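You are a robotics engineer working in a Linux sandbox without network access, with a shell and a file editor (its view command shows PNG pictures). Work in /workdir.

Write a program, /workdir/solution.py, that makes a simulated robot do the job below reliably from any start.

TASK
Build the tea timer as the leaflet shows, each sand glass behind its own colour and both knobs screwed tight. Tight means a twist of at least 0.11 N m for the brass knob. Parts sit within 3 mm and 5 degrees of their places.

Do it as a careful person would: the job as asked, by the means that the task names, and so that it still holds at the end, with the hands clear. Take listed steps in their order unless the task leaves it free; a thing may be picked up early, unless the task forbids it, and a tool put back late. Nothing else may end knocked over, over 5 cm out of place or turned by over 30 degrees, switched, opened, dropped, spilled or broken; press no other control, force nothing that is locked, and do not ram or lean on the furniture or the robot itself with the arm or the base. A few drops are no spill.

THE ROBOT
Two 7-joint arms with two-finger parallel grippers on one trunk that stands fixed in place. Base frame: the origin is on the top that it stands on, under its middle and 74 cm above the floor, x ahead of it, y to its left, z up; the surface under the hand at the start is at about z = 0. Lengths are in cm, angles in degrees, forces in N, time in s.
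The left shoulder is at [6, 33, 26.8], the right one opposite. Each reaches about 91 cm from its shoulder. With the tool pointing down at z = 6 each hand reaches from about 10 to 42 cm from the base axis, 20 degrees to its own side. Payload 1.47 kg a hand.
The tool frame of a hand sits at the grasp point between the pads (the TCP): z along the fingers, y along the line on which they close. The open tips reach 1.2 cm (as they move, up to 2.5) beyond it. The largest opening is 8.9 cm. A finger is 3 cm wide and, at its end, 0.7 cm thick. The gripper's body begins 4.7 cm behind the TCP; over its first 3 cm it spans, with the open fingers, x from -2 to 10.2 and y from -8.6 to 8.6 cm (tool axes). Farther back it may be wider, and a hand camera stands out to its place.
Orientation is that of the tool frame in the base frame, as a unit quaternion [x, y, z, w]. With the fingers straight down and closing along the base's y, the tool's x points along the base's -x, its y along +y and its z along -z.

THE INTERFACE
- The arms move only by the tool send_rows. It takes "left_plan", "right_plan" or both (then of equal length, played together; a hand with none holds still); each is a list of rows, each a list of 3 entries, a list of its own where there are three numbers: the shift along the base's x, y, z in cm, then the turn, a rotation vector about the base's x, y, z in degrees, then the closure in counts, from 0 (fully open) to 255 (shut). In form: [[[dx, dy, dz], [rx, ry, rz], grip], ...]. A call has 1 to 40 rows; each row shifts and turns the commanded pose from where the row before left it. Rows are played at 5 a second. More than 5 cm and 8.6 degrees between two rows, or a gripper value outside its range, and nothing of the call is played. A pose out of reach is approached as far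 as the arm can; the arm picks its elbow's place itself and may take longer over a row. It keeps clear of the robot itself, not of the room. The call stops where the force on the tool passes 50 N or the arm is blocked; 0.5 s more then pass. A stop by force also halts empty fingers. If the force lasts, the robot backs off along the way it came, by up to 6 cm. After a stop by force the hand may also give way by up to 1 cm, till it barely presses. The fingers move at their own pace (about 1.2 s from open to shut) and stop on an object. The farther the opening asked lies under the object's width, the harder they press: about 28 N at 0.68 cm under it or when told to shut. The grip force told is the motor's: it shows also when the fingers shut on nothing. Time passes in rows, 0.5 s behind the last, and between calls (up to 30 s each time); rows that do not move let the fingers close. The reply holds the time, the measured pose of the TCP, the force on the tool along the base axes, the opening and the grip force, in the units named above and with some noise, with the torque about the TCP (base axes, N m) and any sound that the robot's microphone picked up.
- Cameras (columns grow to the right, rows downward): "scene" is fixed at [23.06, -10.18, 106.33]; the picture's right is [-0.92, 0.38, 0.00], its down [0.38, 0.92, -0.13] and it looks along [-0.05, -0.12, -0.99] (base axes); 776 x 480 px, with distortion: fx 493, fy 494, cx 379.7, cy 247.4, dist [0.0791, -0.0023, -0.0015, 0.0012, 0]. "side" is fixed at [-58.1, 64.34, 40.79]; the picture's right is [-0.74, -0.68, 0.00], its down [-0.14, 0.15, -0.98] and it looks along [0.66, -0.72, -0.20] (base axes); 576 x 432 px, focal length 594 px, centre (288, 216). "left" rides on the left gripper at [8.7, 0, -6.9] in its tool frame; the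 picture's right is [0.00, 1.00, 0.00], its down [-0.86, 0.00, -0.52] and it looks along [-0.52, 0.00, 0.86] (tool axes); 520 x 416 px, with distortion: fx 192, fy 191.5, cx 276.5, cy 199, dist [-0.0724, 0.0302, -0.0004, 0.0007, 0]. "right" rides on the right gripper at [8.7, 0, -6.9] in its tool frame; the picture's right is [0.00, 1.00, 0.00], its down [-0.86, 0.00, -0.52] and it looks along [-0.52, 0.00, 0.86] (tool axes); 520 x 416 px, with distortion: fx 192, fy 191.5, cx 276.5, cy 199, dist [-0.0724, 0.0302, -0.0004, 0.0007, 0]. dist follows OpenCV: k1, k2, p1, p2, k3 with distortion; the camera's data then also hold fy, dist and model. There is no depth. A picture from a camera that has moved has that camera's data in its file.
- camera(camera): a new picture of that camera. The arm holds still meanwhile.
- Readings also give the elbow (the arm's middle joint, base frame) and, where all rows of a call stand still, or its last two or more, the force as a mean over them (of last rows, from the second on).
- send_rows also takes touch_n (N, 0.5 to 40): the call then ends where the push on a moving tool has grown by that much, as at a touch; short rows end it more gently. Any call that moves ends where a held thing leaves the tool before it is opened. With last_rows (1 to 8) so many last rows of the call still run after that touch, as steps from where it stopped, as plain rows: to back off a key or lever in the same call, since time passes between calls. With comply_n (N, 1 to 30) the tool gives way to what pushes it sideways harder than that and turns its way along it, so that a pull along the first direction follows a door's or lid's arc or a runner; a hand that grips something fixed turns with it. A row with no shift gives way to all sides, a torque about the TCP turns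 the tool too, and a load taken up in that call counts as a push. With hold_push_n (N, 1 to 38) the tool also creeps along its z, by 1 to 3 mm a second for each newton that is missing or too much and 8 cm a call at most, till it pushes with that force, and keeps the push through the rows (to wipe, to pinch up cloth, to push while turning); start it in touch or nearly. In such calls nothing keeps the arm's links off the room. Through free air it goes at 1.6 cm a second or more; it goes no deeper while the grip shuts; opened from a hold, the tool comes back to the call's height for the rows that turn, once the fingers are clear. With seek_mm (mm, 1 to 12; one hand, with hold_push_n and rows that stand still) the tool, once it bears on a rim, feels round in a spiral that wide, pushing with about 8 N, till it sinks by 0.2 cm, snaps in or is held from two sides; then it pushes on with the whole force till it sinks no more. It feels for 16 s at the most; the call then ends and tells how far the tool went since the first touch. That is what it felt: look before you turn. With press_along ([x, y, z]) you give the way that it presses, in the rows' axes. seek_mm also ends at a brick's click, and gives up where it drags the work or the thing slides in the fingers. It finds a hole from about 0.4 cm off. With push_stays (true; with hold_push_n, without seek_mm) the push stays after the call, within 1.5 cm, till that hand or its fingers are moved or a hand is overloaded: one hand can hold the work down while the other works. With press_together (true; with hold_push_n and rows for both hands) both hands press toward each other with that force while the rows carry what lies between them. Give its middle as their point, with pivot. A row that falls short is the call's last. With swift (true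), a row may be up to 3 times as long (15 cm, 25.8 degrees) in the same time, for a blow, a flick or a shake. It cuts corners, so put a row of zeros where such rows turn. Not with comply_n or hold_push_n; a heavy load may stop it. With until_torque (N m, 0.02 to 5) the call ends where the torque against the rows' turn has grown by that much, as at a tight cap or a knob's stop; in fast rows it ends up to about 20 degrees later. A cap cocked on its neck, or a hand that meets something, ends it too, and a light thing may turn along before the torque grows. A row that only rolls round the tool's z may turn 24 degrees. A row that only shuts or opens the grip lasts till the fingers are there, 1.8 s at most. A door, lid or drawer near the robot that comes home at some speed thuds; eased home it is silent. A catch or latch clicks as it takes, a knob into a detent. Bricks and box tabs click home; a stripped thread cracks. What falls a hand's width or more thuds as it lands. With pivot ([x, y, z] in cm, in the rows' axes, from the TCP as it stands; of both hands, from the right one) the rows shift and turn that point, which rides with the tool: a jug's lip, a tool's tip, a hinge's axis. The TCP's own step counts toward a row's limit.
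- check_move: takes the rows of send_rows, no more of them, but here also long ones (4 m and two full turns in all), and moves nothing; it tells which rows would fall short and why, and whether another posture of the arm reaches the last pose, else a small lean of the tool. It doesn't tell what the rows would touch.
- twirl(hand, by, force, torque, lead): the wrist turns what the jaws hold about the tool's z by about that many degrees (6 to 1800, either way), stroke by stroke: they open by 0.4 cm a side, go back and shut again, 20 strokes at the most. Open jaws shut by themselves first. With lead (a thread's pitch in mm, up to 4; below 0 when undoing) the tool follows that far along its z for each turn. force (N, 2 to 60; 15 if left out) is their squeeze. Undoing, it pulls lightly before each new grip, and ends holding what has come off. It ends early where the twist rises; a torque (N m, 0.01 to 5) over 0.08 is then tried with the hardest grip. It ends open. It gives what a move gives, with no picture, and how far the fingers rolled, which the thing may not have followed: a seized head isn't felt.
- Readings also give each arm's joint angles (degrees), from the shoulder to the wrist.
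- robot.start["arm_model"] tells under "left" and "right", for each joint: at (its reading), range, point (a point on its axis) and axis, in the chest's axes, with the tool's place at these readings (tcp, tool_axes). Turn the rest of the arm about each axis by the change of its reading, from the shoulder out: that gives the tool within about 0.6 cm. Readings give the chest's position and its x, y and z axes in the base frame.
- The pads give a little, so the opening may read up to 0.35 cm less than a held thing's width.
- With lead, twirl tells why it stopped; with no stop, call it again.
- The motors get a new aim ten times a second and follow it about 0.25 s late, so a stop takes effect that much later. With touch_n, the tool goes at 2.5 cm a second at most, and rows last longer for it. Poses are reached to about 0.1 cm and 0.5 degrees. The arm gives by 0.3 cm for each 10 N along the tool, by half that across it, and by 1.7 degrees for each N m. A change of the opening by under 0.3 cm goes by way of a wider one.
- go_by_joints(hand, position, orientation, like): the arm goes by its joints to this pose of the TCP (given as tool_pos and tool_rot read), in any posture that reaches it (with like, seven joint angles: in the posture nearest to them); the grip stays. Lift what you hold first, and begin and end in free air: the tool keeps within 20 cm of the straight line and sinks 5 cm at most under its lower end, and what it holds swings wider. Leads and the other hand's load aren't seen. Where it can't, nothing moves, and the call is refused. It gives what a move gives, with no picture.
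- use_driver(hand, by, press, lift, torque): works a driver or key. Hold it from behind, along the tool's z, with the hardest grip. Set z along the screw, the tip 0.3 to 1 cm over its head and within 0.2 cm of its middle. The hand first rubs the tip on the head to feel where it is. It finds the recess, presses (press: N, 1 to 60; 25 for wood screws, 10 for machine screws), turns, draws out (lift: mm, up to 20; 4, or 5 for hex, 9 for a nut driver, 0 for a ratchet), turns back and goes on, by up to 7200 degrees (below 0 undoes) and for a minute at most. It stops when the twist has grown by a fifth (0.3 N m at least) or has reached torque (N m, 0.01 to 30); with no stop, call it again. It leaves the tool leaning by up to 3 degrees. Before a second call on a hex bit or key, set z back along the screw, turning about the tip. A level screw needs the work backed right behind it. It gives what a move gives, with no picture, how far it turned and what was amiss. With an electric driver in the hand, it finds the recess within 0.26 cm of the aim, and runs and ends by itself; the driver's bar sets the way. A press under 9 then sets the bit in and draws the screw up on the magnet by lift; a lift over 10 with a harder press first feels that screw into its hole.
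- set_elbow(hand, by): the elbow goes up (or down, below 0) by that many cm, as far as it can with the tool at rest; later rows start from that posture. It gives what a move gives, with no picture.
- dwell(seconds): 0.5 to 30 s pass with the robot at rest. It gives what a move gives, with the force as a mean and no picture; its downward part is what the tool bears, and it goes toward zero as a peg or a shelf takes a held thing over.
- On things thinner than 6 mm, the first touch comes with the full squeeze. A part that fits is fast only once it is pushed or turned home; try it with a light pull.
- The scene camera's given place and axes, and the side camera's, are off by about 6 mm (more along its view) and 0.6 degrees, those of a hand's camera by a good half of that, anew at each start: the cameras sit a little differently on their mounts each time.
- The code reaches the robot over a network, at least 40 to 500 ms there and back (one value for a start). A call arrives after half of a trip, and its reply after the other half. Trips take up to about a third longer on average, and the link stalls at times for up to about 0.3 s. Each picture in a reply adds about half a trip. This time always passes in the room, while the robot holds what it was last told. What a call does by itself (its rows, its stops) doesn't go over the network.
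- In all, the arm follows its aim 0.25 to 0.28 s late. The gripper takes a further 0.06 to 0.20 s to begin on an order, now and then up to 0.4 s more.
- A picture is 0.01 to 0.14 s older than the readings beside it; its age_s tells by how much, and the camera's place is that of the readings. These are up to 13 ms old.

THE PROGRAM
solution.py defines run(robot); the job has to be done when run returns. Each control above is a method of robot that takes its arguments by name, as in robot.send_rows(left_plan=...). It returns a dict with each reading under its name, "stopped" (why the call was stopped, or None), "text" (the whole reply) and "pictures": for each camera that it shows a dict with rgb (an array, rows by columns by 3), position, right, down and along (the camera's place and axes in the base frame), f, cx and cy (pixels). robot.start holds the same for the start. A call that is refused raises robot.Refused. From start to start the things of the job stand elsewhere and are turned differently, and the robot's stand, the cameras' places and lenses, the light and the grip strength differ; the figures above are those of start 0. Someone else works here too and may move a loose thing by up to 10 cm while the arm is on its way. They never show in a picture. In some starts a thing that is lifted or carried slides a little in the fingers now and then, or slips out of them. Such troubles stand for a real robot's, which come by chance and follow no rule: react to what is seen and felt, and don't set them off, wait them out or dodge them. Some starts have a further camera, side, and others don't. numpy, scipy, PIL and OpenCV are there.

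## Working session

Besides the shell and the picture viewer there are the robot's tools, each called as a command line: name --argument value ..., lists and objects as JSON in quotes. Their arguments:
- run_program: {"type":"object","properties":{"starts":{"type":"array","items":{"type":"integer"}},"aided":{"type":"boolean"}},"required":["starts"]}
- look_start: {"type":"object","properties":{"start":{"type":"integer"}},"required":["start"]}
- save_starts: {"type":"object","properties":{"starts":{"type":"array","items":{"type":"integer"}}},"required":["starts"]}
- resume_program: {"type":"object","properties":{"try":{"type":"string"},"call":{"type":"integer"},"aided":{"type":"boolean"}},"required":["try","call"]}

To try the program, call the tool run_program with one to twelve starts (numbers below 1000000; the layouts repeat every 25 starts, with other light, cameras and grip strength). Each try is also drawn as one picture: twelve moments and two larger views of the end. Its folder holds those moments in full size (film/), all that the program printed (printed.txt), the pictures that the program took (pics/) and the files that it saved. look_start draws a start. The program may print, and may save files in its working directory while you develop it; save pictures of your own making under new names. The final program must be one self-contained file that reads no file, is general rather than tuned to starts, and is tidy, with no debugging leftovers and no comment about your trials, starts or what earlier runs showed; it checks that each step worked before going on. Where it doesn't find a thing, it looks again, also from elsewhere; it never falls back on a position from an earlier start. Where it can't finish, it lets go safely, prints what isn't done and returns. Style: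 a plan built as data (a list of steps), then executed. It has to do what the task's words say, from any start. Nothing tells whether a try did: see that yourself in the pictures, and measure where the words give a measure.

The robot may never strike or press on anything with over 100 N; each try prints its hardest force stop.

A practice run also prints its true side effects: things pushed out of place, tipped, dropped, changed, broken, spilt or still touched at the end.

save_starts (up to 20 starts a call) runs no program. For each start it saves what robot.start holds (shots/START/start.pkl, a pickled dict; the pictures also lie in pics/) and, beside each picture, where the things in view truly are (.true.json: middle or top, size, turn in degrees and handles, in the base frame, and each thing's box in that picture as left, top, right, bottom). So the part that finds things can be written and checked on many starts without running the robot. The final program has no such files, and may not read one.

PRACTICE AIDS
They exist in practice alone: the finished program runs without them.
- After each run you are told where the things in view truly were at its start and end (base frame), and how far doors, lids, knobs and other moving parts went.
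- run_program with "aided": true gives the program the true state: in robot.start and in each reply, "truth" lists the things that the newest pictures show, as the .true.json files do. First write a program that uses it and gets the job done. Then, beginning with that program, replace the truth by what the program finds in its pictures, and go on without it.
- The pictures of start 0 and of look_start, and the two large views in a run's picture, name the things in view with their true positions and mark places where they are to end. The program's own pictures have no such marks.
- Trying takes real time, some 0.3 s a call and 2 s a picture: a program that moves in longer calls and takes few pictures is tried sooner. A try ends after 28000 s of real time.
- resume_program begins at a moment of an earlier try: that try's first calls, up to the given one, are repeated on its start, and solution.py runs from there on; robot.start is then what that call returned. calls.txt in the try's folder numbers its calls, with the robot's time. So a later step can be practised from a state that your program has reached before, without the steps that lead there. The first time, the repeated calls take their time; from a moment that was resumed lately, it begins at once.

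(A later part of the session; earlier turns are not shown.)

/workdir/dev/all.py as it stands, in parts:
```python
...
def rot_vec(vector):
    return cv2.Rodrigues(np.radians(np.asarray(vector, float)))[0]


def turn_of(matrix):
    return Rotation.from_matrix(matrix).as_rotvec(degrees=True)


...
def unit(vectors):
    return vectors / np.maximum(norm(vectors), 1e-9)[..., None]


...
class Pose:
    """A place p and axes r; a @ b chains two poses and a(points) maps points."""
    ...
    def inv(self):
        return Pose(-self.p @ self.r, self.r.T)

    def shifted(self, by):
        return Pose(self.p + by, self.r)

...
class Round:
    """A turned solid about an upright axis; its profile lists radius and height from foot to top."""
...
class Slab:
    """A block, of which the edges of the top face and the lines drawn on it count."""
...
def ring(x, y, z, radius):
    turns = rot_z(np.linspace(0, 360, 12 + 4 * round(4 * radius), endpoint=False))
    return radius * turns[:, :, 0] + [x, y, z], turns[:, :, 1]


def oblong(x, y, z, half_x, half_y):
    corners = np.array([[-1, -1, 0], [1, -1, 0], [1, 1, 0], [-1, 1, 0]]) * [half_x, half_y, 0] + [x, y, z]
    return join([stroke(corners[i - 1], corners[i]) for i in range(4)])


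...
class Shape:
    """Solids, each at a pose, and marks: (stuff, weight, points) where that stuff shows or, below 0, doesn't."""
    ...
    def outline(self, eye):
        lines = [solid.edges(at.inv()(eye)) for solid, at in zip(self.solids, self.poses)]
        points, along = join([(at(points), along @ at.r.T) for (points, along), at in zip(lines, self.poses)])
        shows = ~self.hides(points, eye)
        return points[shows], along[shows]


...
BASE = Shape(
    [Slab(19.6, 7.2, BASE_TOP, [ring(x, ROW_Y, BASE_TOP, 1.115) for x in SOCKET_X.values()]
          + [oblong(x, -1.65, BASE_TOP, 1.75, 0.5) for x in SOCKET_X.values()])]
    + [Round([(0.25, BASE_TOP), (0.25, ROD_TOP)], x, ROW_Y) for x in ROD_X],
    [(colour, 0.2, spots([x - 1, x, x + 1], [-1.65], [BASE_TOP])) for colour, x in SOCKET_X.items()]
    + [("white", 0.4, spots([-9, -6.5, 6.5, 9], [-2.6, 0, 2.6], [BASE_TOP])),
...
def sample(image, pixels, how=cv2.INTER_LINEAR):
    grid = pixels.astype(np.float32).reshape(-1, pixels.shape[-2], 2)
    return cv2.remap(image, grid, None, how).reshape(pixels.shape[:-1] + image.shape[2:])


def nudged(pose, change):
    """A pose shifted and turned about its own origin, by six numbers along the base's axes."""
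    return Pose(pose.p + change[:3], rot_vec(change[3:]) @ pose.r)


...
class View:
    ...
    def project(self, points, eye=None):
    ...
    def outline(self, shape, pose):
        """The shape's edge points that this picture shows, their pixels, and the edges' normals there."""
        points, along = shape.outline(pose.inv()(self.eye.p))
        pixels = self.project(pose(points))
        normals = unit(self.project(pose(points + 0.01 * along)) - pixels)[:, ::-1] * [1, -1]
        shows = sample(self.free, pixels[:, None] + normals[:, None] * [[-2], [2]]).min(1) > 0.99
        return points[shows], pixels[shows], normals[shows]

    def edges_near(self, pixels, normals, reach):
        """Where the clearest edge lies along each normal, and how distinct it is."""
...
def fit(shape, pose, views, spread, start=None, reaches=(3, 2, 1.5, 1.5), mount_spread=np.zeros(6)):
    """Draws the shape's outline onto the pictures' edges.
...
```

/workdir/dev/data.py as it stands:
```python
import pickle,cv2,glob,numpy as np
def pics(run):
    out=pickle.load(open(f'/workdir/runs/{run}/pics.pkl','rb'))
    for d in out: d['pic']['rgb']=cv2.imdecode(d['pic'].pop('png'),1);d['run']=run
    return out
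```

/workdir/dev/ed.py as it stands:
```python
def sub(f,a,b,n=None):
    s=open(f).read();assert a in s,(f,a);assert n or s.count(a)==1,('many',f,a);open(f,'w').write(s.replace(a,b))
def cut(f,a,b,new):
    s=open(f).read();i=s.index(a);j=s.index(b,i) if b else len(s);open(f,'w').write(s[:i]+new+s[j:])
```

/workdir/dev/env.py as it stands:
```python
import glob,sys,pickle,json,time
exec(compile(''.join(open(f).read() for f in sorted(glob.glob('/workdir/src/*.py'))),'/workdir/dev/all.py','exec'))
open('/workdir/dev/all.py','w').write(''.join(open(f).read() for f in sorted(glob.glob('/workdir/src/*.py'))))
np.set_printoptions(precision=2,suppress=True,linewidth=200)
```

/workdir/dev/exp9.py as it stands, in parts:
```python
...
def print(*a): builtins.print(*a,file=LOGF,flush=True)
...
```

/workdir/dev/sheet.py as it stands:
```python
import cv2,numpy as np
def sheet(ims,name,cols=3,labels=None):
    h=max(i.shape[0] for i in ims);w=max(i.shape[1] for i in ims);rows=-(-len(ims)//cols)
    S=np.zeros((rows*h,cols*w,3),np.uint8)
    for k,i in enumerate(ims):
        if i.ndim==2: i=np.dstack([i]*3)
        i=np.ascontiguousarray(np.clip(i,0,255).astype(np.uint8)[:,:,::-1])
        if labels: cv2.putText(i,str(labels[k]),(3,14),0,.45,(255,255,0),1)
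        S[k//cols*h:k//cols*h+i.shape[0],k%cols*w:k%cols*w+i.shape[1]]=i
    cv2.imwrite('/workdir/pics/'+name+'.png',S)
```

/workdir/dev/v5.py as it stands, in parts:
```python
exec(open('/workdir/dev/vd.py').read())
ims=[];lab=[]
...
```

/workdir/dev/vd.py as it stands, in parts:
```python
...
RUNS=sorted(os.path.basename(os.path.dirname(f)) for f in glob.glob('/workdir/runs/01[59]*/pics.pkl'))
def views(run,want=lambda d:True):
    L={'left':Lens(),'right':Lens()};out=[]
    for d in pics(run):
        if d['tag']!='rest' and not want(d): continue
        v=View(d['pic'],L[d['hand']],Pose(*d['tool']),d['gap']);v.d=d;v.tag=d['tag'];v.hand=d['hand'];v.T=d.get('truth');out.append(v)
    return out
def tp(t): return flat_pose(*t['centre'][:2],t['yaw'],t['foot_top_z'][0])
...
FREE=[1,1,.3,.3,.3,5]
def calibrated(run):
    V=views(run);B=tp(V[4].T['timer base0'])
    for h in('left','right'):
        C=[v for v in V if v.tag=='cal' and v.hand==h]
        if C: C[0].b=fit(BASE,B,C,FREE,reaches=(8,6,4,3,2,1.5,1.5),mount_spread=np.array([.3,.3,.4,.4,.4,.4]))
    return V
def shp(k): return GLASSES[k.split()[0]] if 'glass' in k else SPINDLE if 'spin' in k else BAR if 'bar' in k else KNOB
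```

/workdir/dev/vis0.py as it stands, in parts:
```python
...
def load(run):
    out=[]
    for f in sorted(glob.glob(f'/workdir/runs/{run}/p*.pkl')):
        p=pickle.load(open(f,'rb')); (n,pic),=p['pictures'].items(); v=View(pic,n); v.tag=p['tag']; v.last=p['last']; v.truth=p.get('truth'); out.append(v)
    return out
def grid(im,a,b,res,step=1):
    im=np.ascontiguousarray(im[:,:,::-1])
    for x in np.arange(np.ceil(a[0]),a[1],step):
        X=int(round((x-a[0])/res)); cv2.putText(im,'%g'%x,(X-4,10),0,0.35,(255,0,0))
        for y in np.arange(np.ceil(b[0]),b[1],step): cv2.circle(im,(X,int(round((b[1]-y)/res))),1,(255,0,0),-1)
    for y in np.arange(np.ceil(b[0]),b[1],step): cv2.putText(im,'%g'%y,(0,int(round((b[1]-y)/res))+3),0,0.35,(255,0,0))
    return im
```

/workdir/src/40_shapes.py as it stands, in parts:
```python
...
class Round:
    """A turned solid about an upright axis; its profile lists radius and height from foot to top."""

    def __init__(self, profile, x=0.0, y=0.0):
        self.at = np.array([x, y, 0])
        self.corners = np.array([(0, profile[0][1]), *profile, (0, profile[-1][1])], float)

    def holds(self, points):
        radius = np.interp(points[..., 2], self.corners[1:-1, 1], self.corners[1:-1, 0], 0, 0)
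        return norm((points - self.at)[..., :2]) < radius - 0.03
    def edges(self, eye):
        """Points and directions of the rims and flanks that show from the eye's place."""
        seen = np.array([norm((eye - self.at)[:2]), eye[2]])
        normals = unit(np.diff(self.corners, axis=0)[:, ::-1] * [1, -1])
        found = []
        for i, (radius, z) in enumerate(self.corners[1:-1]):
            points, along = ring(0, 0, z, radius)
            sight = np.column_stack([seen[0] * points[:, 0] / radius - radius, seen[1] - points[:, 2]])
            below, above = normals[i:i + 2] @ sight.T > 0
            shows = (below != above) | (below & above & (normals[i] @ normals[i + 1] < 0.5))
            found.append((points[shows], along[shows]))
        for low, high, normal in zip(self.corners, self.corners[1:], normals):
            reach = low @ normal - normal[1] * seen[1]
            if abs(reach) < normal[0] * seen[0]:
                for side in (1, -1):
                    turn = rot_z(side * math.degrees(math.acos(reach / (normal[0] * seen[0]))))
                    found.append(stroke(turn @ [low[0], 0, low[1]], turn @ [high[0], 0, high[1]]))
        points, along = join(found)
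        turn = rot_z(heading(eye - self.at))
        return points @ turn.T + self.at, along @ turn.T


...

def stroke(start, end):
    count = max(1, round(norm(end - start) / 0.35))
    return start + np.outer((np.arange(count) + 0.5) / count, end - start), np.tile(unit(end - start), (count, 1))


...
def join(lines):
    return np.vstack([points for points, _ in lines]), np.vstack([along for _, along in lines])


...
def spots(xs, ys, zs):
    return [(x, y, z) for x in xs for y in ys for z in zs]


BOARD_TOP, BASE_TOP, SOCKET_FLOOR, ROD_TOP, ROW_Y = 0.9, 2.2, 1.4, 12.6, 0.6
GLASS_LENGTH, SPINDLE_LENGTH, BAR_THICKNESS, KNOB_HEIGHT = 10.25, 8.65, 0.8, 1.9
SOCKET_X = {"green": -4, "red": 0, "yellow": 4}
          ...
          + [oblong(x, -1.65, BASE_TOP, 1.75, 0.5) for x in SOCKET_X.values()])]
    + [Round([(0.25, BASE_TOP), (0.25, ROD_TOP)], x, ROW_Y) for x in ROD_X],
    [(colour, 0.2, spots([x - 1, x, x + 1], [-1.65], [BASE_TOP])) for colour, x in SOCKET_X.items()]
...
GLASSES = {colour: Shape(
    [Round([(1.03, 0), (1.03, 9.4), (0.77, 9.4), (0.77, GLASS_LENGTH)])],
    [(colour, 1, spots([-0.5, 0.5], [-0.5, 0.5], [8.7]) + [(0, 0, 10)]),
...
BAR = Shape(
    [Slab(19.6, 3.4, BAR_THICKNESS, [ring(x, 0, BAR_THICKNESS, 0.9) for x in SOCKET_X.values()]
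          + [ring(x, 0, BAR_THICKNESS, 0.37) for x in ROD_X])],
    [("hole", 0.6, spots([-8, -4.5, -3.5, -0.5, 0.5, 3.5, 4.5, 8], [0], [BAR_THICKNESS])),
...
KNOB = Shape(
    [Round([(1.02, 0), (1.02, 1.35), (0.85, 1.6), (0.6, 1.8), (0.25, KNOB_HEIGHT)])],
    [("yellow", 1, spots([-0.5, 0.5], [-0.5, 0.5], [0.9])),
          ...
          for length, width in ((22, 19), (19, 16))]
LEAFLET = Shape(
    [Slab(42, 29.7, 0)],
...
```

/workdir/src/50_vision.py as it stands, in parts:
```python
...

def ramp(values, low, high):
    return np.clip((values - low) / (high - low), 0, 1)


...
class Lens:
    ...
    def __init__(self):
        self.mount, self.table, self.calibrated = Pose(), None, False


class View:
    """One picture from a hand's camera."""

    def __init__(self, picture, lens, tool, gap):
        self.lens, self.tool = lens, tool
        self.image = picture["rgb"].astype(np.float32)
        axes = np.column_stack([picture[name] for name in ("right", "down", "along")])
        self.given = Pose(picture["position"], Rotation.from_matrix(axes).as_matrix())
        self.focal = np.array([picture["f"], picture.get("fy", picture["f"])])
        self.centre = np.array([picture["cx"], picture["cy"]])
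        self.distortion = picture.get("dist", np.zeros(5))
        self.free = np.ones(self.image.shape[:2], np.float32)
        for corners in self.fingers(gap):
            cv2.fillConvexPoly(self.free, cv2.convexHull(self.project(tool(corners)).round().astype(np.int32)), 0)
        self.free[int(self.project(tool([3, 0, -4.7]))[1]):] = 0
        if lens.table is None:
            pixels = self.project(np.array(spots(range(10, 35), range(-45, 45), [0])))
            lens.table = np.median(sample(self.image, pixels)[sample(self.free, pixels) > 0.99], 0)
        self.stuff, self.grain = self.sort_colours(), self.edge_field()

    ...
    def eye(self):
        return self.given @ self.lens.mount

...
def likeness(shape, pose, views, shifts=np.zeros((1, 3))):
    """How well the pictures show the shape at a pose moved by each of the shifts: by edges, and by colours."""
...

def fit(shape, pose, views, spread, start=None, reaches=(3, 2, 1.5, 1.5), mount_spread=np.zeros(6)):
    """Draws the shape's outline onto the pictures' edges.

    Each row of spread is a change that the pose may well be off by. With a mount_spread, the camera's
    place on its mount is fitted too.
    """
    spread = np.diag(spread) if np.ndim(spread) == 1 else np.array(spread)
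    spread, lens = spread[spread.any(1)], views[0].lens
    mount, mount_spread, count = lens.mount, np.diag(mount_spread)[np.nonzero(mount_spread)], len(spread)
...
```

View /workdir/pics/a.png

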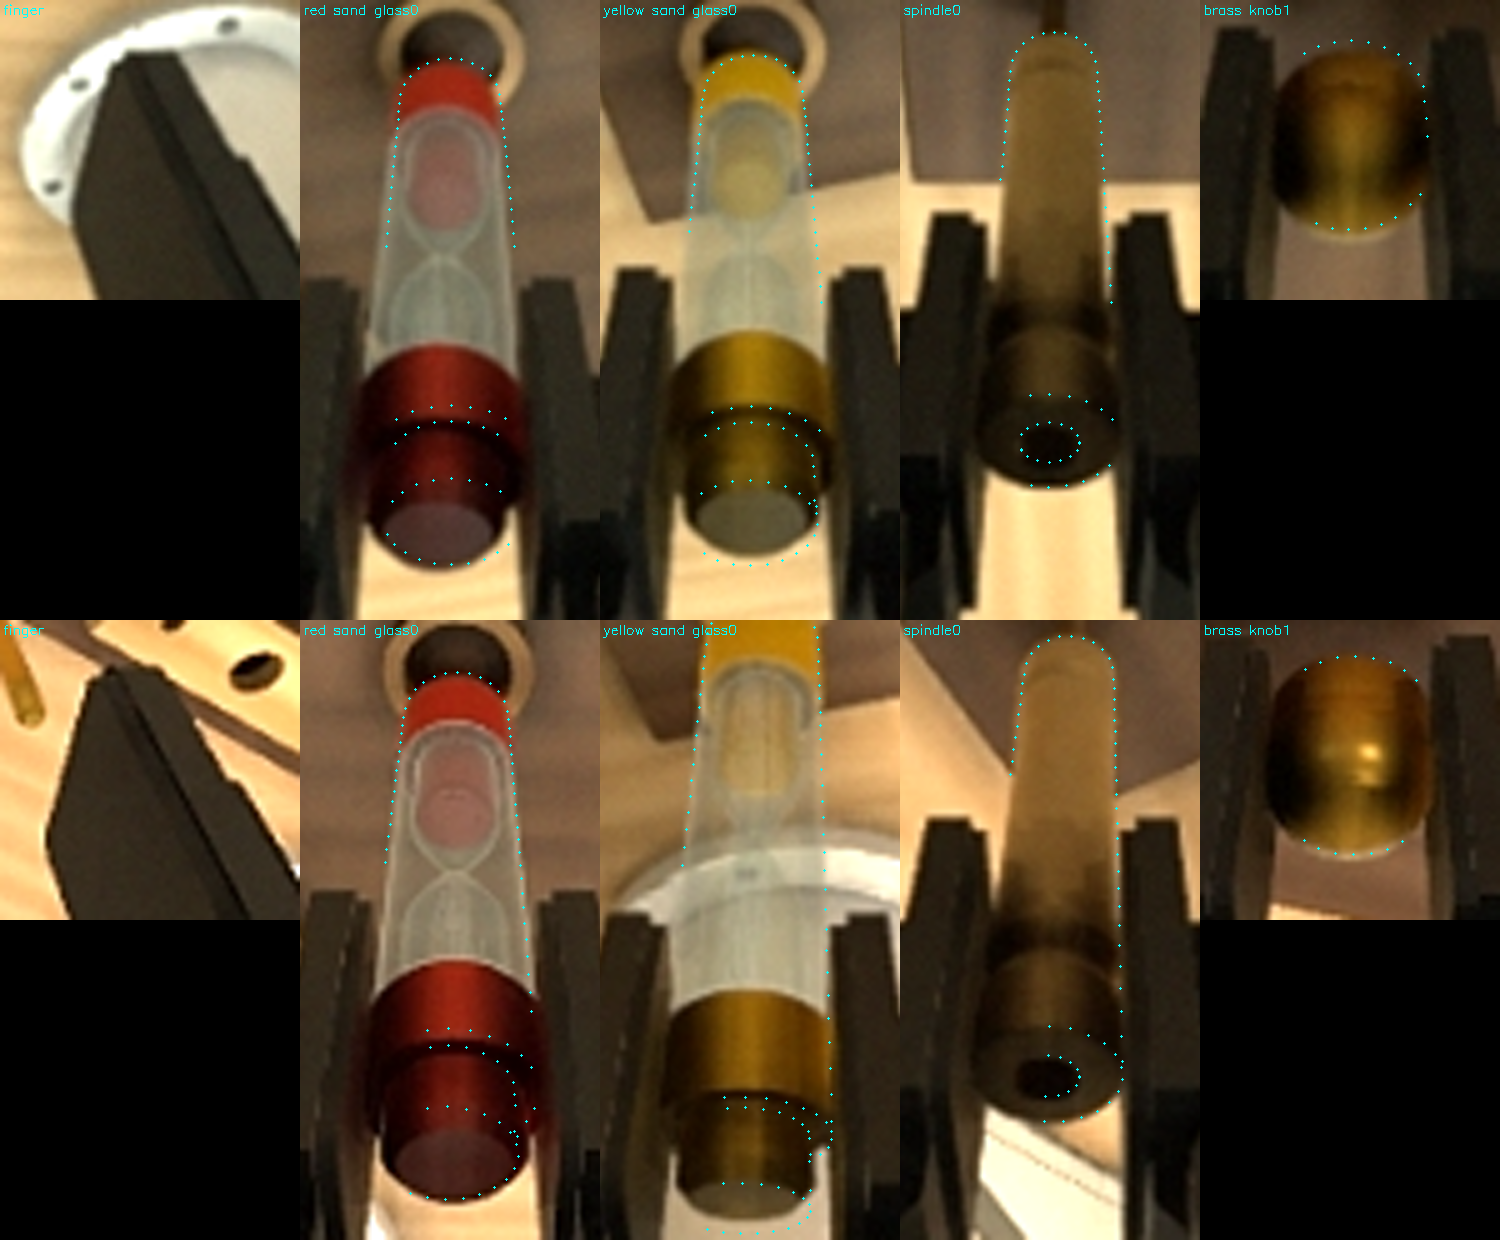

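```bash
cd /workdir && cat > dev/v6.py <<'E'
exec(open('/workdir/dev/vd.py').read())
np.set_printoptions(precision=3)
def glass(g): return Shape([Round([(g[0],0),(g[0],g[1]),(g[2],g[1]),(g[2],g[3]),(g[4],g[3]),(g[4],g[5]),(g[6],g[5]),(g[6],g[7]),(g[8],g[9])])])
def spindle(g): return Shape([Round([(g[0],0),(g[0],g[1]),(g[2],g[1]),(g[2],g[1]+.001)])])
def knob(g): return Shape([Round([(g[5],0),(g[0],.15),(g[0],g[1]),(.9,g[2]),(.6,g[3]),(.25,g[4])])])
def bar(g): return Shape([Slab(g[0],g[1],.8,[ring(x*g[4],0,.8,g[2]) for x in (-1,0,1)]+[ring(x*g[5],0,.8,g[3]) for x in (-1,1)])])
def base(g): return Shape([Slab(g[0],g[1],2.2,[ring(x,g[2],2.2,g[3]) for x in(-4,0,4)]+[oblong(x,g[4],2.2,g[5],g[6]) for x in(-4,0,4)])]+[Round([(g[7],2.2),(g[7],g[8])],x*g[9],g[10]) for x in(-1,1)])
M={'glass':(glass,[1.03,1.5,.95,8.1,1.05,9.4,.77,10.1,.6,10.25]),'spindle':(spindle,[.82,8.65,.35]),'knob':(knob,[1.02,1.3,1.55,1.8,1.9,.95]),'bar':(bar,[19.6,3.4,.9,.37,4,8]),'base':(base,[19.6,7.2,.6,1.115,-1.65,1.75,.5,.25,12.6,8,.6])}
G={k:[] for k in M}
for run in RUNS[5:15]:
    V=calibrated(run)
    for v in V: v.stuff=None;v.grain=None
    for i,v in enumerate(V):
        k=v.tag.rsplit(' ',1)[0]
        if hasattr(v,'b'): G['base'].append([[u for u in V if u.tag=='cal' and u.hand==v.hand],v.b,FREE,None])
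        if v.tag.endswith('hover'):
            n=[n for n in M if n in k][0];W=[u for u in V[i-1:i+1] if u.tag.startswith(k) and not u.tag.endswith('lost')];sp=[1,1,.3,.2,.2,5*(n=='bar')]
            p=fit(shp(k),tp(v.T[k]),W,sp);G[n].append([W,p,sp,None])
            if V[i+1].tag.endswith('lift'): G[n].append([[V[i+1]],p.shifted(3*Z),[.05,.05,.1,.3,.3,1*(n=='bar')],None])
    del V
for n,(mk,g) in M.items():
    g=np.array(g,float)
    for it in range(5):
        s=mk(g);H=np.eye(len(g))*10;b=0;S=[mk(g+1e-6*e) for e in np.eye(len(g))];res=[]
        for e in G[n]:
            W,p0,sp,st=e;p=e[3]=fit(s,p0,W,sp,start=st,reaches=(2,1.5) if it else (3,2,2))
            J=[];R=[];Wt=[]
            for v in W:
                eye=p.inv()(v.eye.p);P,al=s.outline(eye);px=v.project(p(P));nn=unit(v.project(p(P+.01*al))-px)[:,::-1]*[1,-1]
                ed,w=v.edges_near(px,nn,2 if it<2 else 1.5);r=((px-ed)*nn).sum(1);w=w*(sample(v.free,px)>.99)/(1+(r/.5)**2)
                Q=[t.outline(eye)[0] for t in S]
                if any(len(q)!=len(P) for q in Q): continue
                J.append(np.array([((v.project(p(q))-px)*nn).sum(1)*1e6 for q in Q]+[((v.project(nudged(p,1e-4*d)(P))-px)*nn).sum(1)*1e4 for d in np.diag(sp)]).T);R.append(r);Wt.append(w)
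            if not J: continue
            J=np.vstack(J);R=np.concatenate(R);Wt=np.concatenate(Wt);A=J.T*Wt@J;c=J.T*Wt@R;m=len(g)
            K=A[:m,m:]@np.linalg.inv(A[m:,m:]+np.eye(6));H=H+A[:m,:m]-K@A[m:,:m];b=b+c[:m];res.append(np.sqrt((Wt*R*R).sum()/Wt.sum()))
        g=g-np.linalg.solve(H,b)
    print(n,g,'rms',np.mean(res).round(2))
E
time python dev/v6.py
```

```text
glass [ 1.025  1.796  1.04   8.221  1.043  9.453  0.816 10.046  0.587 10.346] rms 0.28
spindle [0.822 8.701 0.346] rms 0.31
knob [1.05  1.232 1.559 1.817 1.9   1.046] rms 0.29
bar [19.785  3.439  0.867  0.358  4.041  7.977] rms 0.23
base [19.655  7.217  0.6    1.118 -1.661  1.756  0.498  0.281 12.485  7.966  0.601] rms 0.2
real	0m38.195s
user	0m37.106s
sys	0m1.240s
```

```bash
cd /workdir && python - <<'E'
import sys;sys.path.insert(0,'dev')
from ed import *
f='src/40_shapes.py'
sub(f,'''"""A turned solid about an upright axis; its profile lists radius and height from foot to top."""''','''"""A turned solid; its profile lists radius and height of its corners and seams from foot to top."""''')
sub(f,'(normals[i] @ normals[i + 1] < 0.5))','(not 0.5 < normals[i] @ normals[i + 1] < 0.9999))')
sub(f,'Round([(1.03, 0), (1.03, 9.4), (0.77, 9.4), (0.77, GLASS_LENGTH)])','Round([(1.035, z) for z in (0, 1.8, 8.2, 9.42)] + [(0.81, 9.42), (0.81, 10.02), (0.58, GLASS_LENGTH)])')
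sub(f,'10.25, 8.65,','10.3, 8.65,')
sub(f,'Round([(1.02, 0), (1.02, 1.35), (0.85, 1.6), (0.6, 1.8),','Round([(1.04, 0), (1.04, 1.23), (0.9, 1.56), (0.6, 1.81),')
sub(f,'Slab(19.6, 3.4, BAR_THICKNESS, [ring(x, 0, BAR_THICKNESS, 0.9)','Slab(19.66, 3.42, BAR_THICKNESS, [ring(x, 0, BAR_THICKNESS, 0.86)')
sub(f,'BAR_THICKNESS, 0.37)','BAR_THICKNESS, 0.355)')
sub(f,'Round([(0.25, BASE_TOP), (0.25, ROD_TOP)]','Round([(0.28, BASE_TOP), (0.28, ROD_TOP - 0.1)]')
sub(f,'''def stroke(''','''class Lines:
    """Bare edges that hide nothing."""

    def __init__(self, lines):
        self.lines = lines

    def holds(self, points):
        return np.zeros(points.shape[:-1], bool)

    def edges(self, eye):
        return join(self.lines)


def stroke(''')
sub(f,'''LEAFLET = Shape(''','''FINGER_TIPS = Shape([Lines([(np.array(spots([1.1], [-5, -4.9, -4.8, 4.8, 4.9, 5], [1.2])), np.tile(Y, (6, 1)))])])
LEAFLET = Shape(''')
E
cat > dev/v7.py <<'E'
exec(open('/workdir/dev/vd.py').read())
A=[]
for run in RUNS:
    V=calibrated(run)
    for v in V:
        if hasattr(v,'b'):
            C=[u for u in V if u.tag=='cal' and u.hand==v.hand];d=[]
            for u in C:
                u.free[:]=1;p=fit(FINGER_TIPS,u.tool,[u],[0,0,1,0,0,0],reaches=(9,4,2));d.append(p.p[2]-u.tool.p[2])
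            print(run,v.hand,np.array(d),v.b.p[2].round(2));A.append([np.median(d),v.b.p[2]])
A=np.array(A);print(A.mean(0),A.std(0),(A[:,1]-A[:,0]).std())
E
time python dev/v7.py
```

```text
015_start27 left [-0.42 -0.42 -0.32] -0.17
015_start29 right [-0.18 -0.32 -0.29] -0.06
015_start32 left [-0.39 -0.41 -0.44] -0.1
015_start32 right [-0.33 -0.38 -0.43] -0.13
015_start35 right [-0.46 -0.47 -0.39] -0.25
015_start38 right [-0.41 -0.38 -0.52] -0.1
019_start100 right [-0.37 -0.26 -0.47] -0.15
019_start103 right [-0.08 -0.17 -0.59] 0.12
019_start105 right [-0.24 -0.44 -0.35] -0.02
019_start106 right [-0.15 -0.29 -0.24] 0.07
019_start109 right [-0.32 -0.34 -0.47] -0.02
019_start111 right [-0.33 -0.49 -0.21] -0.03
019_start111 left [-0.3  -0.22 -0.15] 0.1
019_start112 right [-0.36 -0.24 -0.33] -0.07
019_start114 right [-0.16 -0.25 -0.11] 0.09
019_start115 right [-0.61 -0.76 -0.59] -0.28
019_start118 left [-0.18 -0.11 -0.06] 0.06
019_start118 right [-0.45 -0.63 -0.48] -0.19
019_start122 right [-0.81] -0.33
019_start124 right [ 0.06 -0.07 -0.08] 0.2
[-0.35 -0.06] [0.17 0.14] 0.0623065816317503
real	0m27.855s
user	0m27.216s
sys	0m0.792s
```

```bash
cd /workdir && cat > dev/v8.py <<'E'
exec(open('/workdir/dev/vd.py').read())
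for n in (0,1,2,7):
    s=pickle.load(open(f'shots/{n}/start.pkl','rb'))
    for h in('left','right'):
        p=s['pictures'][h];g=Pose(p['position'],np.column_stack([p[k] for k in('right','down','along')]));t=Pose(s[h+'_tool_pos'],Rotation.from_quat(s[h+'_tool_rot']).as_matrix());m=t.inv()@g
        print(m.p,turn_of(m.r))
print(p['position'],p['right'],s['left_tool_rot'])
for run in (RUNS[6],RUNS[10]):
    V=views(run)
    for v in V[2:16]:
        d=v.tool.inv()@v.given@m.inv();print(v.tag[-8:],d.p,turn_of(d.r),v.d['pic']['age_s'])
E
python dev/v8.py
```

```text
[ 8.62 -0.12 -7.  ] [-24.46 -24.45  87.52]
[ 8.76  0.05 -6.95] [-24.46 -24.43  87.51]
[ 8.73 -0.06 -7.01] [-24.44 -24.35  87.5 ]
[ 8.65  0.08 -6.94] [-24.43 -24.34  87.5 ]
[ 8.68  0.08 -6.99] [-24.44 -24.42  87.62]
[ 8.65 -0.09 -6.94] [-24.42 -24.42  87.63]
[ 8.57 -0.02 -7.  ] [-24.46 -24.44  87.67]
[ 8.75  0.   -6.96] [-24.5  -24.45  87.66]
[ 27.34 -28.94  41.56] [0. 1. 0.] [0.0, 1.0, 0.0, 0.0]
survey [-0.08  0.07 -0.01] [ 0.08 -0.   -0.07] 0.118
survey [-0.13  0.17  0.04] [0.18 0.09 0.06] 0.11
survey [-0.1   0.09  0.02] [ 0.05  0.04 -0.07] 0.097
cal [-0.13  0.06 -0.01] [ 0.06  0.01 -0.04] 0.106
cal [-0.12 -0.08 -0.02] [0.04 0.17 0.18] 0.111
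cal [0.   0.03 0.  ] [ 0.12  0.03 -0.12] 0.114
ss0 side [-0.16  0.05  0.01] [ 0.11 -0.03  0.09] 0.104
s0 hover [-0.03  0.07 -0.  ] [ 0.06  0.14 -0.12] 0.106
ss0 lift [-0.04  0.07  0.  ] [-0.02  0.11 -0.06] 0.095
ass0 ins [0.02 0.07 0.01] [ 0.    0.01 -0.08] 0.111
ss0 side [-0.12  0.08  0.05] [0.08 0.08 0.11] 0.116
s0 hover [-0.02  0.1  -0.09] [0.08 0.08 0.04] 0.108
ss0 lift [ 0.    0.05 -0.02] [ 0.06  0.08 -0.  ] 0.11
ass0 ins [ 0.03  0.04 -0.01] [0.03 0.06 0.01] 0.11
survey [-0.05 -0.08  0.05] [-0.03  0.17 -0.11] 0.046
survey [-0.13 -0.07 -0.02] [-0.04  0.25 -0.08] 0.04
survey [-0.12 -0.04  0.03] [ 0.14  0.19 -0.15] 0.036
cal [-0.09 -0.07  0.05] [ 0.07  0.22 -0.04] 0.028
cal [0.02 0.05 0.04] [-0.01 -0.07  0.17] 0.046
cal [-0.19  0.03  0.02] [ 0.17  0.15 -0.38] 0.028
ss0 side [-0.17  0.03  0.05] [ 0.1   0.12 -0.22] 0.022
s0 hover [-0.14 -0.07  0.04] [0.08 0.23 0.06] 0.033
ss0 lift [-0.12 -0.07  0.04] [ 0.03  0.2  -0.12] 0.026
ass0 ins [-0.13 -0.11  0.06] [ 0.07  0.18 -0.06] 0.05
ss0 side [-0.   -0.07  0.01] [-0.07  0.13  0.06] 0.031
s0 hover [-0.08 -0.08  0.03] [ 0.09  0.11 -0.14] 0.02
ss0 lift [-0.09 -0.1  -0.01] [ 0.06  0.21 -0.04] 0.042
ass0 ins [-0.12 -0.02  0.03] [ 0.08  0.19 -0.15] 0.043
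```

```bash
cd /workdir && cat > dev/v8.py <<'E'
exec(open('/workdir/dev/vd.py').read())
np.set_printoptions(precision=3)
M=Pose([8.68,0,-6.96],rot_vec([-24.45,-24.42,87.58]))
R={0:[],.5:[],1:[]};D=[]
for run in RUNS[3:15]:
    V=[v for v in views(run,lambda d:d['tag']=='cal' or d['tag'].endswith('ins') and 'bar' not in d['tag']) if v.tag!='rest' and v.hand=='right'];B=tp(V[0].T['timer base0'])
    for v in V: v.g0=v.given;v.g1=v.tool@M
    d=np.array([np.r_[(v.g0@M.inv()).p-v.tool.p,turn_of(v.g0.r@v.g1.r.T)] for v in V]);print(run,'world diff',d.mean(0),d.std(0))
    for a in R:
        for v in V: v.given=Pose(v.g0.p+a*(v.g1.p-v.g0.p),rot_vec(a*turn_of(v.g1.r@v.g0.r.T))@v.g0.r)
        V[0].lens.mount=Pose();b=fit(BASE,B,V[:3],FREE,reaches=(8,6,4,3,2,1.5,1.5),mount_spread=np.array([.3,.3,.4,.4,.4,.4]))
        e=np.array([np.r_[p([0,0,2.2])-B([0,0,2.2]),turn_of(p.r@B.r.T)] for p in [fit(BASE,b,[v],FREE) for v in V[3:]]]);R[a].append(np.r_[e.std(0),e.mean(0)[:3]])
for a in R: print(a,np.sqrt(np.mean(np.square(R[a]),0)))
E
python dev/v8.py
```

```text
015_start35 world diff [ 0.066  0.062 -0.002  0.003 -0.029 -0.011] [0.017 0.024 0.017 0.063 0.046 0.04 ]
015_start38 world diff [ 0.051 -0.064 -0.004  0.071  0.08   0.009] [0.021 0.024 0.025 0.069 0.036 0.072]
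019_start100 world diff [ 0.036 -0.073 -0.009 -0.039 -0.023 -0.016] [0.011 0.027 0.019 0.051 0.057 0.093]
019_start103 world diff [-0.013 -0.087  0.01   0.015  0.023 -0.055] [0.022 0.018 0.016 0.062 0.063 0.083]
019_start105 world diff [-0.078  0.036 -0.02   0.046  0.038  0.059] [0.019 0.022 0.013 0.061 0.079 0.096]
019_start106 world diff [-0.101 -0.017 -0.022 -0.147  0.025 -0.003] [0.025 0.023 0.027 0.064 0.072 0.074]
019_start109 world diff [-0.087  0.056 -0.005 -0.014 -0.037  0.039] [0.011 0.014 0.014 0.067 0.044 0.06 ]
019_start111 world diff [-0.047  0.081 -0.011  0.023 -0.098  0.005] [0.024 0.025 0.029 0.064 0.055 0.144]
019_start112 world diff [ 0.067 -0.056  0.006  0.006  0.003 -0.014] [0.016 0.025 0.017 0.069 0.026 0.043]
019_start114 world diff [-0.039  0.092 -0.006 -0.084 -0.129 -0.052] [0.022 0.01  0.025 0.05  0.055 0.167]
019_start115 world diff [ 0.074  0.072 -0.015  0.087 -0.156  0.011] [0.01  0.014 0.017 0.073 0.08  0.079]
019_start118 world diff [-0.077 -0.017 -0.014 -0.026 -0.06  -0.048] [0.014 0.012 0.017 0.028 0.06  0.061]
0 [0.037 0.04  0.06  0.136 0.123 0.089 0.083 0.077 0.117]
0.5 [0.039 0.041 0.061 0.146 0.121 0.094 0.053 0.054 0.117]
1 [0.044 0.046 0.061 0.154 0.128 0.105 0.035 0.043 0.115]
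```

```bash
cd /workdir && python - <<'E'
import sys;sys.path.insert(0,'dev')
from ed import *
f='src/50_vision.py'
sub(f,'''        axes = np.column_stack([picture[name] for name in ("right", "down", "along")])
        self.given = Pose(picture["position"], Rotation.from_matrix(axes).as_matrix())
''','''        if lens.mount is None:
            axes = np.column_stack([picture[name] for name in ("right", "down", "along")])
            lens.mount = tool.inv() @ Pose(picture["position"], Rotation.from_matrix(axes).as_matrix())
''')
sub(f,'self.given @ self.lens.mount','self.tool @ self.lens.mount')
sub(f,'self.calibrated = Pose(), None, False','self.calibrated = None, None, False')
sub('dev/vd.py','[.3,.3,.4,.4,.4,.4]','[.3,.3,0,.4,.4,0]')
E
python dev/v7.py
```

```text
015_start27 left [-0.68 -0.62 -0.68] -0.38
015_start29 right [-0.47 -0.5  -0.51] -0.25
015_start32 left [-0.29  0.14 -0.04] -0.6
015_start32 right [ 0.11  0.19 -0.13] -0.42
015_start35 right [-0.08  0.2  -0.11] -0.59
015_start38 right [-0.62 -0.72 -0.62] -0.32
019_start100 right [-0.69 -0.06 -0.72] -0.46
019_start103 right [ 0.01 -0.07 -0.36] 0.3
019_start105 right [-0.4  -0.42 -0.36] -0.03
019_start106 right [-0.16 -0.2  -0.14] 0.16
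019_start109 right [-0.38 -0.28 -0.44] -0.03
019_start111 right [-0.27 -0.45 -0.31] -0.04
019_start111 left [-0.09 -0.09 -0.09] 0.18
019_start112 right [-0.49 -0.47 -0.47] -0.25
019_start114 right [ 0.11 -0.07  0.04] 0.38
019_start115 right [-0.03 -0.03 -0.26] -0.81
019_start118 left [-0.16 -0.17 -0.18] 0.06
019_start118 right [-0.76 -0.24 -0.74] -0.43
019_start122 right [-0.17] -0.82
019_start124 right [0.15 0.17 0.16] 0.44
[-0.27 -0.2 ] [0.27 0.37] 0.3960099433175824
```

```bash
cd /workdir && sed -i 's/\[.3,.3,0,.4,.4,0\]/[.4,.4,.2,.4,.4,.2]/' dev/vd.py && cat > dev/v7.py <<'E'
exec(open('/workdir/dev/vd.py').read())
import vis0
A=[[],[],[]]
xs=np.arange(-2.5,3.5,.015);zs=np.arange(2.5,-3.5,-.015);XX,ZZ=np.meshgrid(xs,zs)
for run in RUNS:
    V=calibrated(run)
    for v in V:
        if hasattr(v,'b'):
            v.lens.mount=v.lens.mount.shifted(v.b.p[2]*Z)
            for u in V:
                if u.tag=='cal' and u.hand==v.hand:
                    for a,P in zip(A,(np.stack([XX,0*XX+4.445,ZZ],-1),np.stack([XX,0*XX-4.445,ZZ],-1),np.stack([0*XX+1.5,XX+4,ZZ],-1))): a.append(sample(u.image,u.project(u.tool(P))))
sheet([vis0.grid((np.median(a,0)*2).clip(0,255).astype(np.uint8),(-2.5,3.5),(-3.5,2.5),.015,.5)[:,:,::-1] for a in A],'a',3)
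E
python dev/v7.py
```

```text
(no output)
```

View /workdir/pics/a.png

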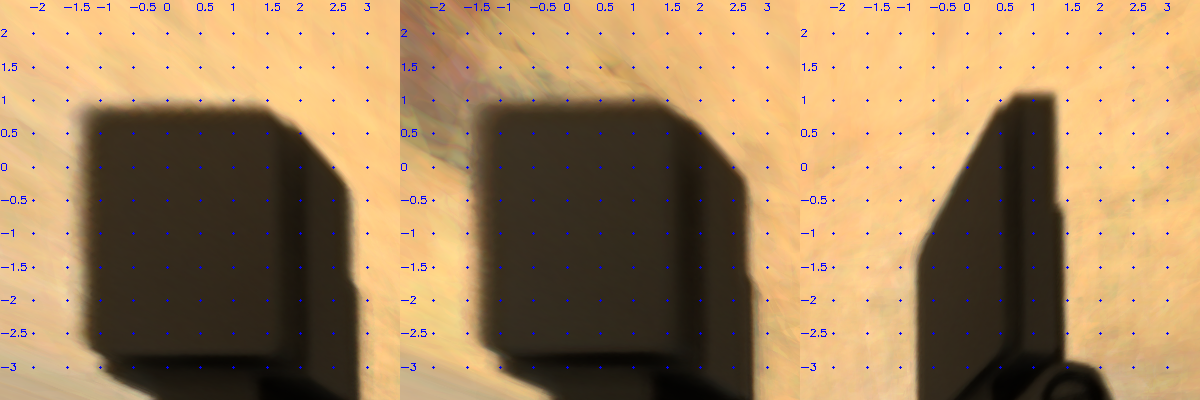

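```bash
cd /workdir && python - <<'E'
import sys;sys.path.insert(0,'dev')
from ed import *
f='src/40_shapes.py'
cut(f,'FINGER_TIPS =','LEAFLET =','''OPEN_FINGERS = Shape([Lines([stroke(*np.array(ends) * [1, side, 1]) for side in (1, -1) for ends in (
    [(-1, 4.445, 0.95), (1.2, 4.445, 0.95)], [(-1.3, 4.445, 0.6), (-1.3, 4.445, -2.3)],
    [(1.5, 4.75, 1.1), (1.5, 5.3, 1.1)], [(1.5, 5.33, 0.9), (1.5, 5.33, -0.4)])])])
''')
f='src/50_vision.py'
sub(f,'''    def __init__(self, picture, lens, tool, gap):
        self.lens, self.tool = lens, tool''','''    def __init__(self, picture, lens, tool, gap=None):
        self.picture, self.lens, self.tool = picture, lens, tool''')
sub(f,'in self.fingers(gap):','in [] if gap is None else self.fingers(gap):')
sub(f,'''self.calibrated = None, None, False
''','''self.calibrated = None, None, False

    def calibrate(self, views, base):
        """Finds the camera's place from views of the timer's base with the open hand turned several ways."""
        fit(BASE, base, views, LOOSE, reaches=(8, 6, 4, 3, 2, 1.5, 1.5), mount_spread=[0.4, 0.4, 0.2, 0.4, 0.4, 0.2])
        own = [View(view.picture, self, Pose()) for view in views]
        shifts = np.outer(np.linspace(-1.2, 1.2, 49), Z)
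        fingers = Pose(shifts[likeness(OPEN_FINGERS, Pose(), own, shifts)[0].argmax()])
        fingers = fit(OPEN_FINGERS, fingers, own, [0.03, 0.1, 0.3, 0, 0, 0])
        self.mount, self.calibrated = self.mount.shifted(-fingers.p * Z), True
        return fingers
''')
sub(f,'''def ramp(''','''LOOSE = [1, 1, 0.3, 0.3, 0.3, 5]


def ramp(''')
sub(f,'mount_spread=np.zeros(6)','mount_spread=(0,) * 6')
cut('dev/vd.py','        if C: C[0].b=','    return V\ndef shp','        if C: C[0].f=C[0].lens.calibrate(C,B);C[0].b=fit(BASE,B,C,FREE,reaches=(4,3,2,1.5))\n')
E
cat > dev/v7.py <<'E'
exec(open('/workdir/dev/vd.py').read())
A=[]
for run in RUNS:
    V=calibrated(run)
    for v in V:
        if hasattr(v,'b'): A.append(np.r_[v.f.p,v.b.p-tp(v.T['timer base0']).p]);print(run,A[-1],v.lens.mount.p)
A=np.array(A);print(A.mean(0),A.std(0))
E
python dev/v7.py
```

```text
015_start27 [-0.02  0.08  0.25  0.   -0.01 -0.01] [ 8.78  0.08 -7.39]
015_start29 [ 0.02  0.03  0.12 -0.08 -0.05 -0.07] [ 8.98 -0.06 -7.14]
015_start32 [ 0.   -0.04  0.38  0.03  0.01 -0.03] [ 9.36  0.44 -7.55]
015_start32 [0.02 0.   0.3  0.01 0.03 0.01] [ 9.13 -0.33 -7.41]
015_start35 [-0.01  0.    0.31  0.   -0.07 -0.1 ] [ 8.71  0.14 -7.48]
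015_start38 [0.02 0.05 0.26 0.01 0.05 0.02] [ 8.99 -0.29 -7.32]
019_start100 [ 0.   -0.02  0.28 -0.01  0.01 -0.04] [ 9.3   0.15 -7.39]
019_start103 [ 0.02 -0.   -0.23 -0.05 -0.06 -0.02] [ 8.56 -0.13 -6.61]
019_start105 [ 0.01 -0.01  0.01 -0.06 -0.04  0.02] [ 8.78  0.16 -7.  ]
019_start106 [ 0.04  0.01 -0.12  0.01  0.06  0.03] [ 8.82  0.25 -6.78]
019_start109 [ 0.03 -0.02  0.02 -0.   -0.01  0.01] [ 8.67  0.17 -7.  ]
019_start111 [ 0.01 -0.04  0.02  0.02  0.01 -0.01] [ 8.67  0.16 -6.98]
019_start111 [-0.03  0.04 -0.12  0.02  0.    0.  ] [ 8.85  0.52 -6.81]
019_start112 [-0.05 -0.01  0.11 -0.03 -0.03 -0.05] [ 8.73  0.25 -7.15]
019_start114 [ 0.01  0.05 -0.3  -0.05  0.   -0.03] [ 8.57 -0.28 -6.62]
019_start115 [ 0.02  0.02  0.53 -0.05 -0.02 -0.01] [ 9.25 -0.23 -7.76]
019_start118 [-0.03  0.06 -0.12 -0.06  0.02 -0.07] [ 8.87  0.12 -6.89]
019_start118 [ 0.02  0.03  0.27 -0.05  0.03 -0.02] [ 8.62  0.26 -7.39]
019_start122 [ 0.01  0.15  0.56  0.09 -0.14 -0.04] [ 8.77 -0.03 -7.74]
019_start124 [-0.02  0.01 -0.31 -0.02 -0.03  0.  ] [ 8.74  0.06 -6.47]
[ 0.    0.02  0.11 -0.01 -0.01 -0.02] [0.02 0.04 0.25 0.04 0.04 0.03]
```

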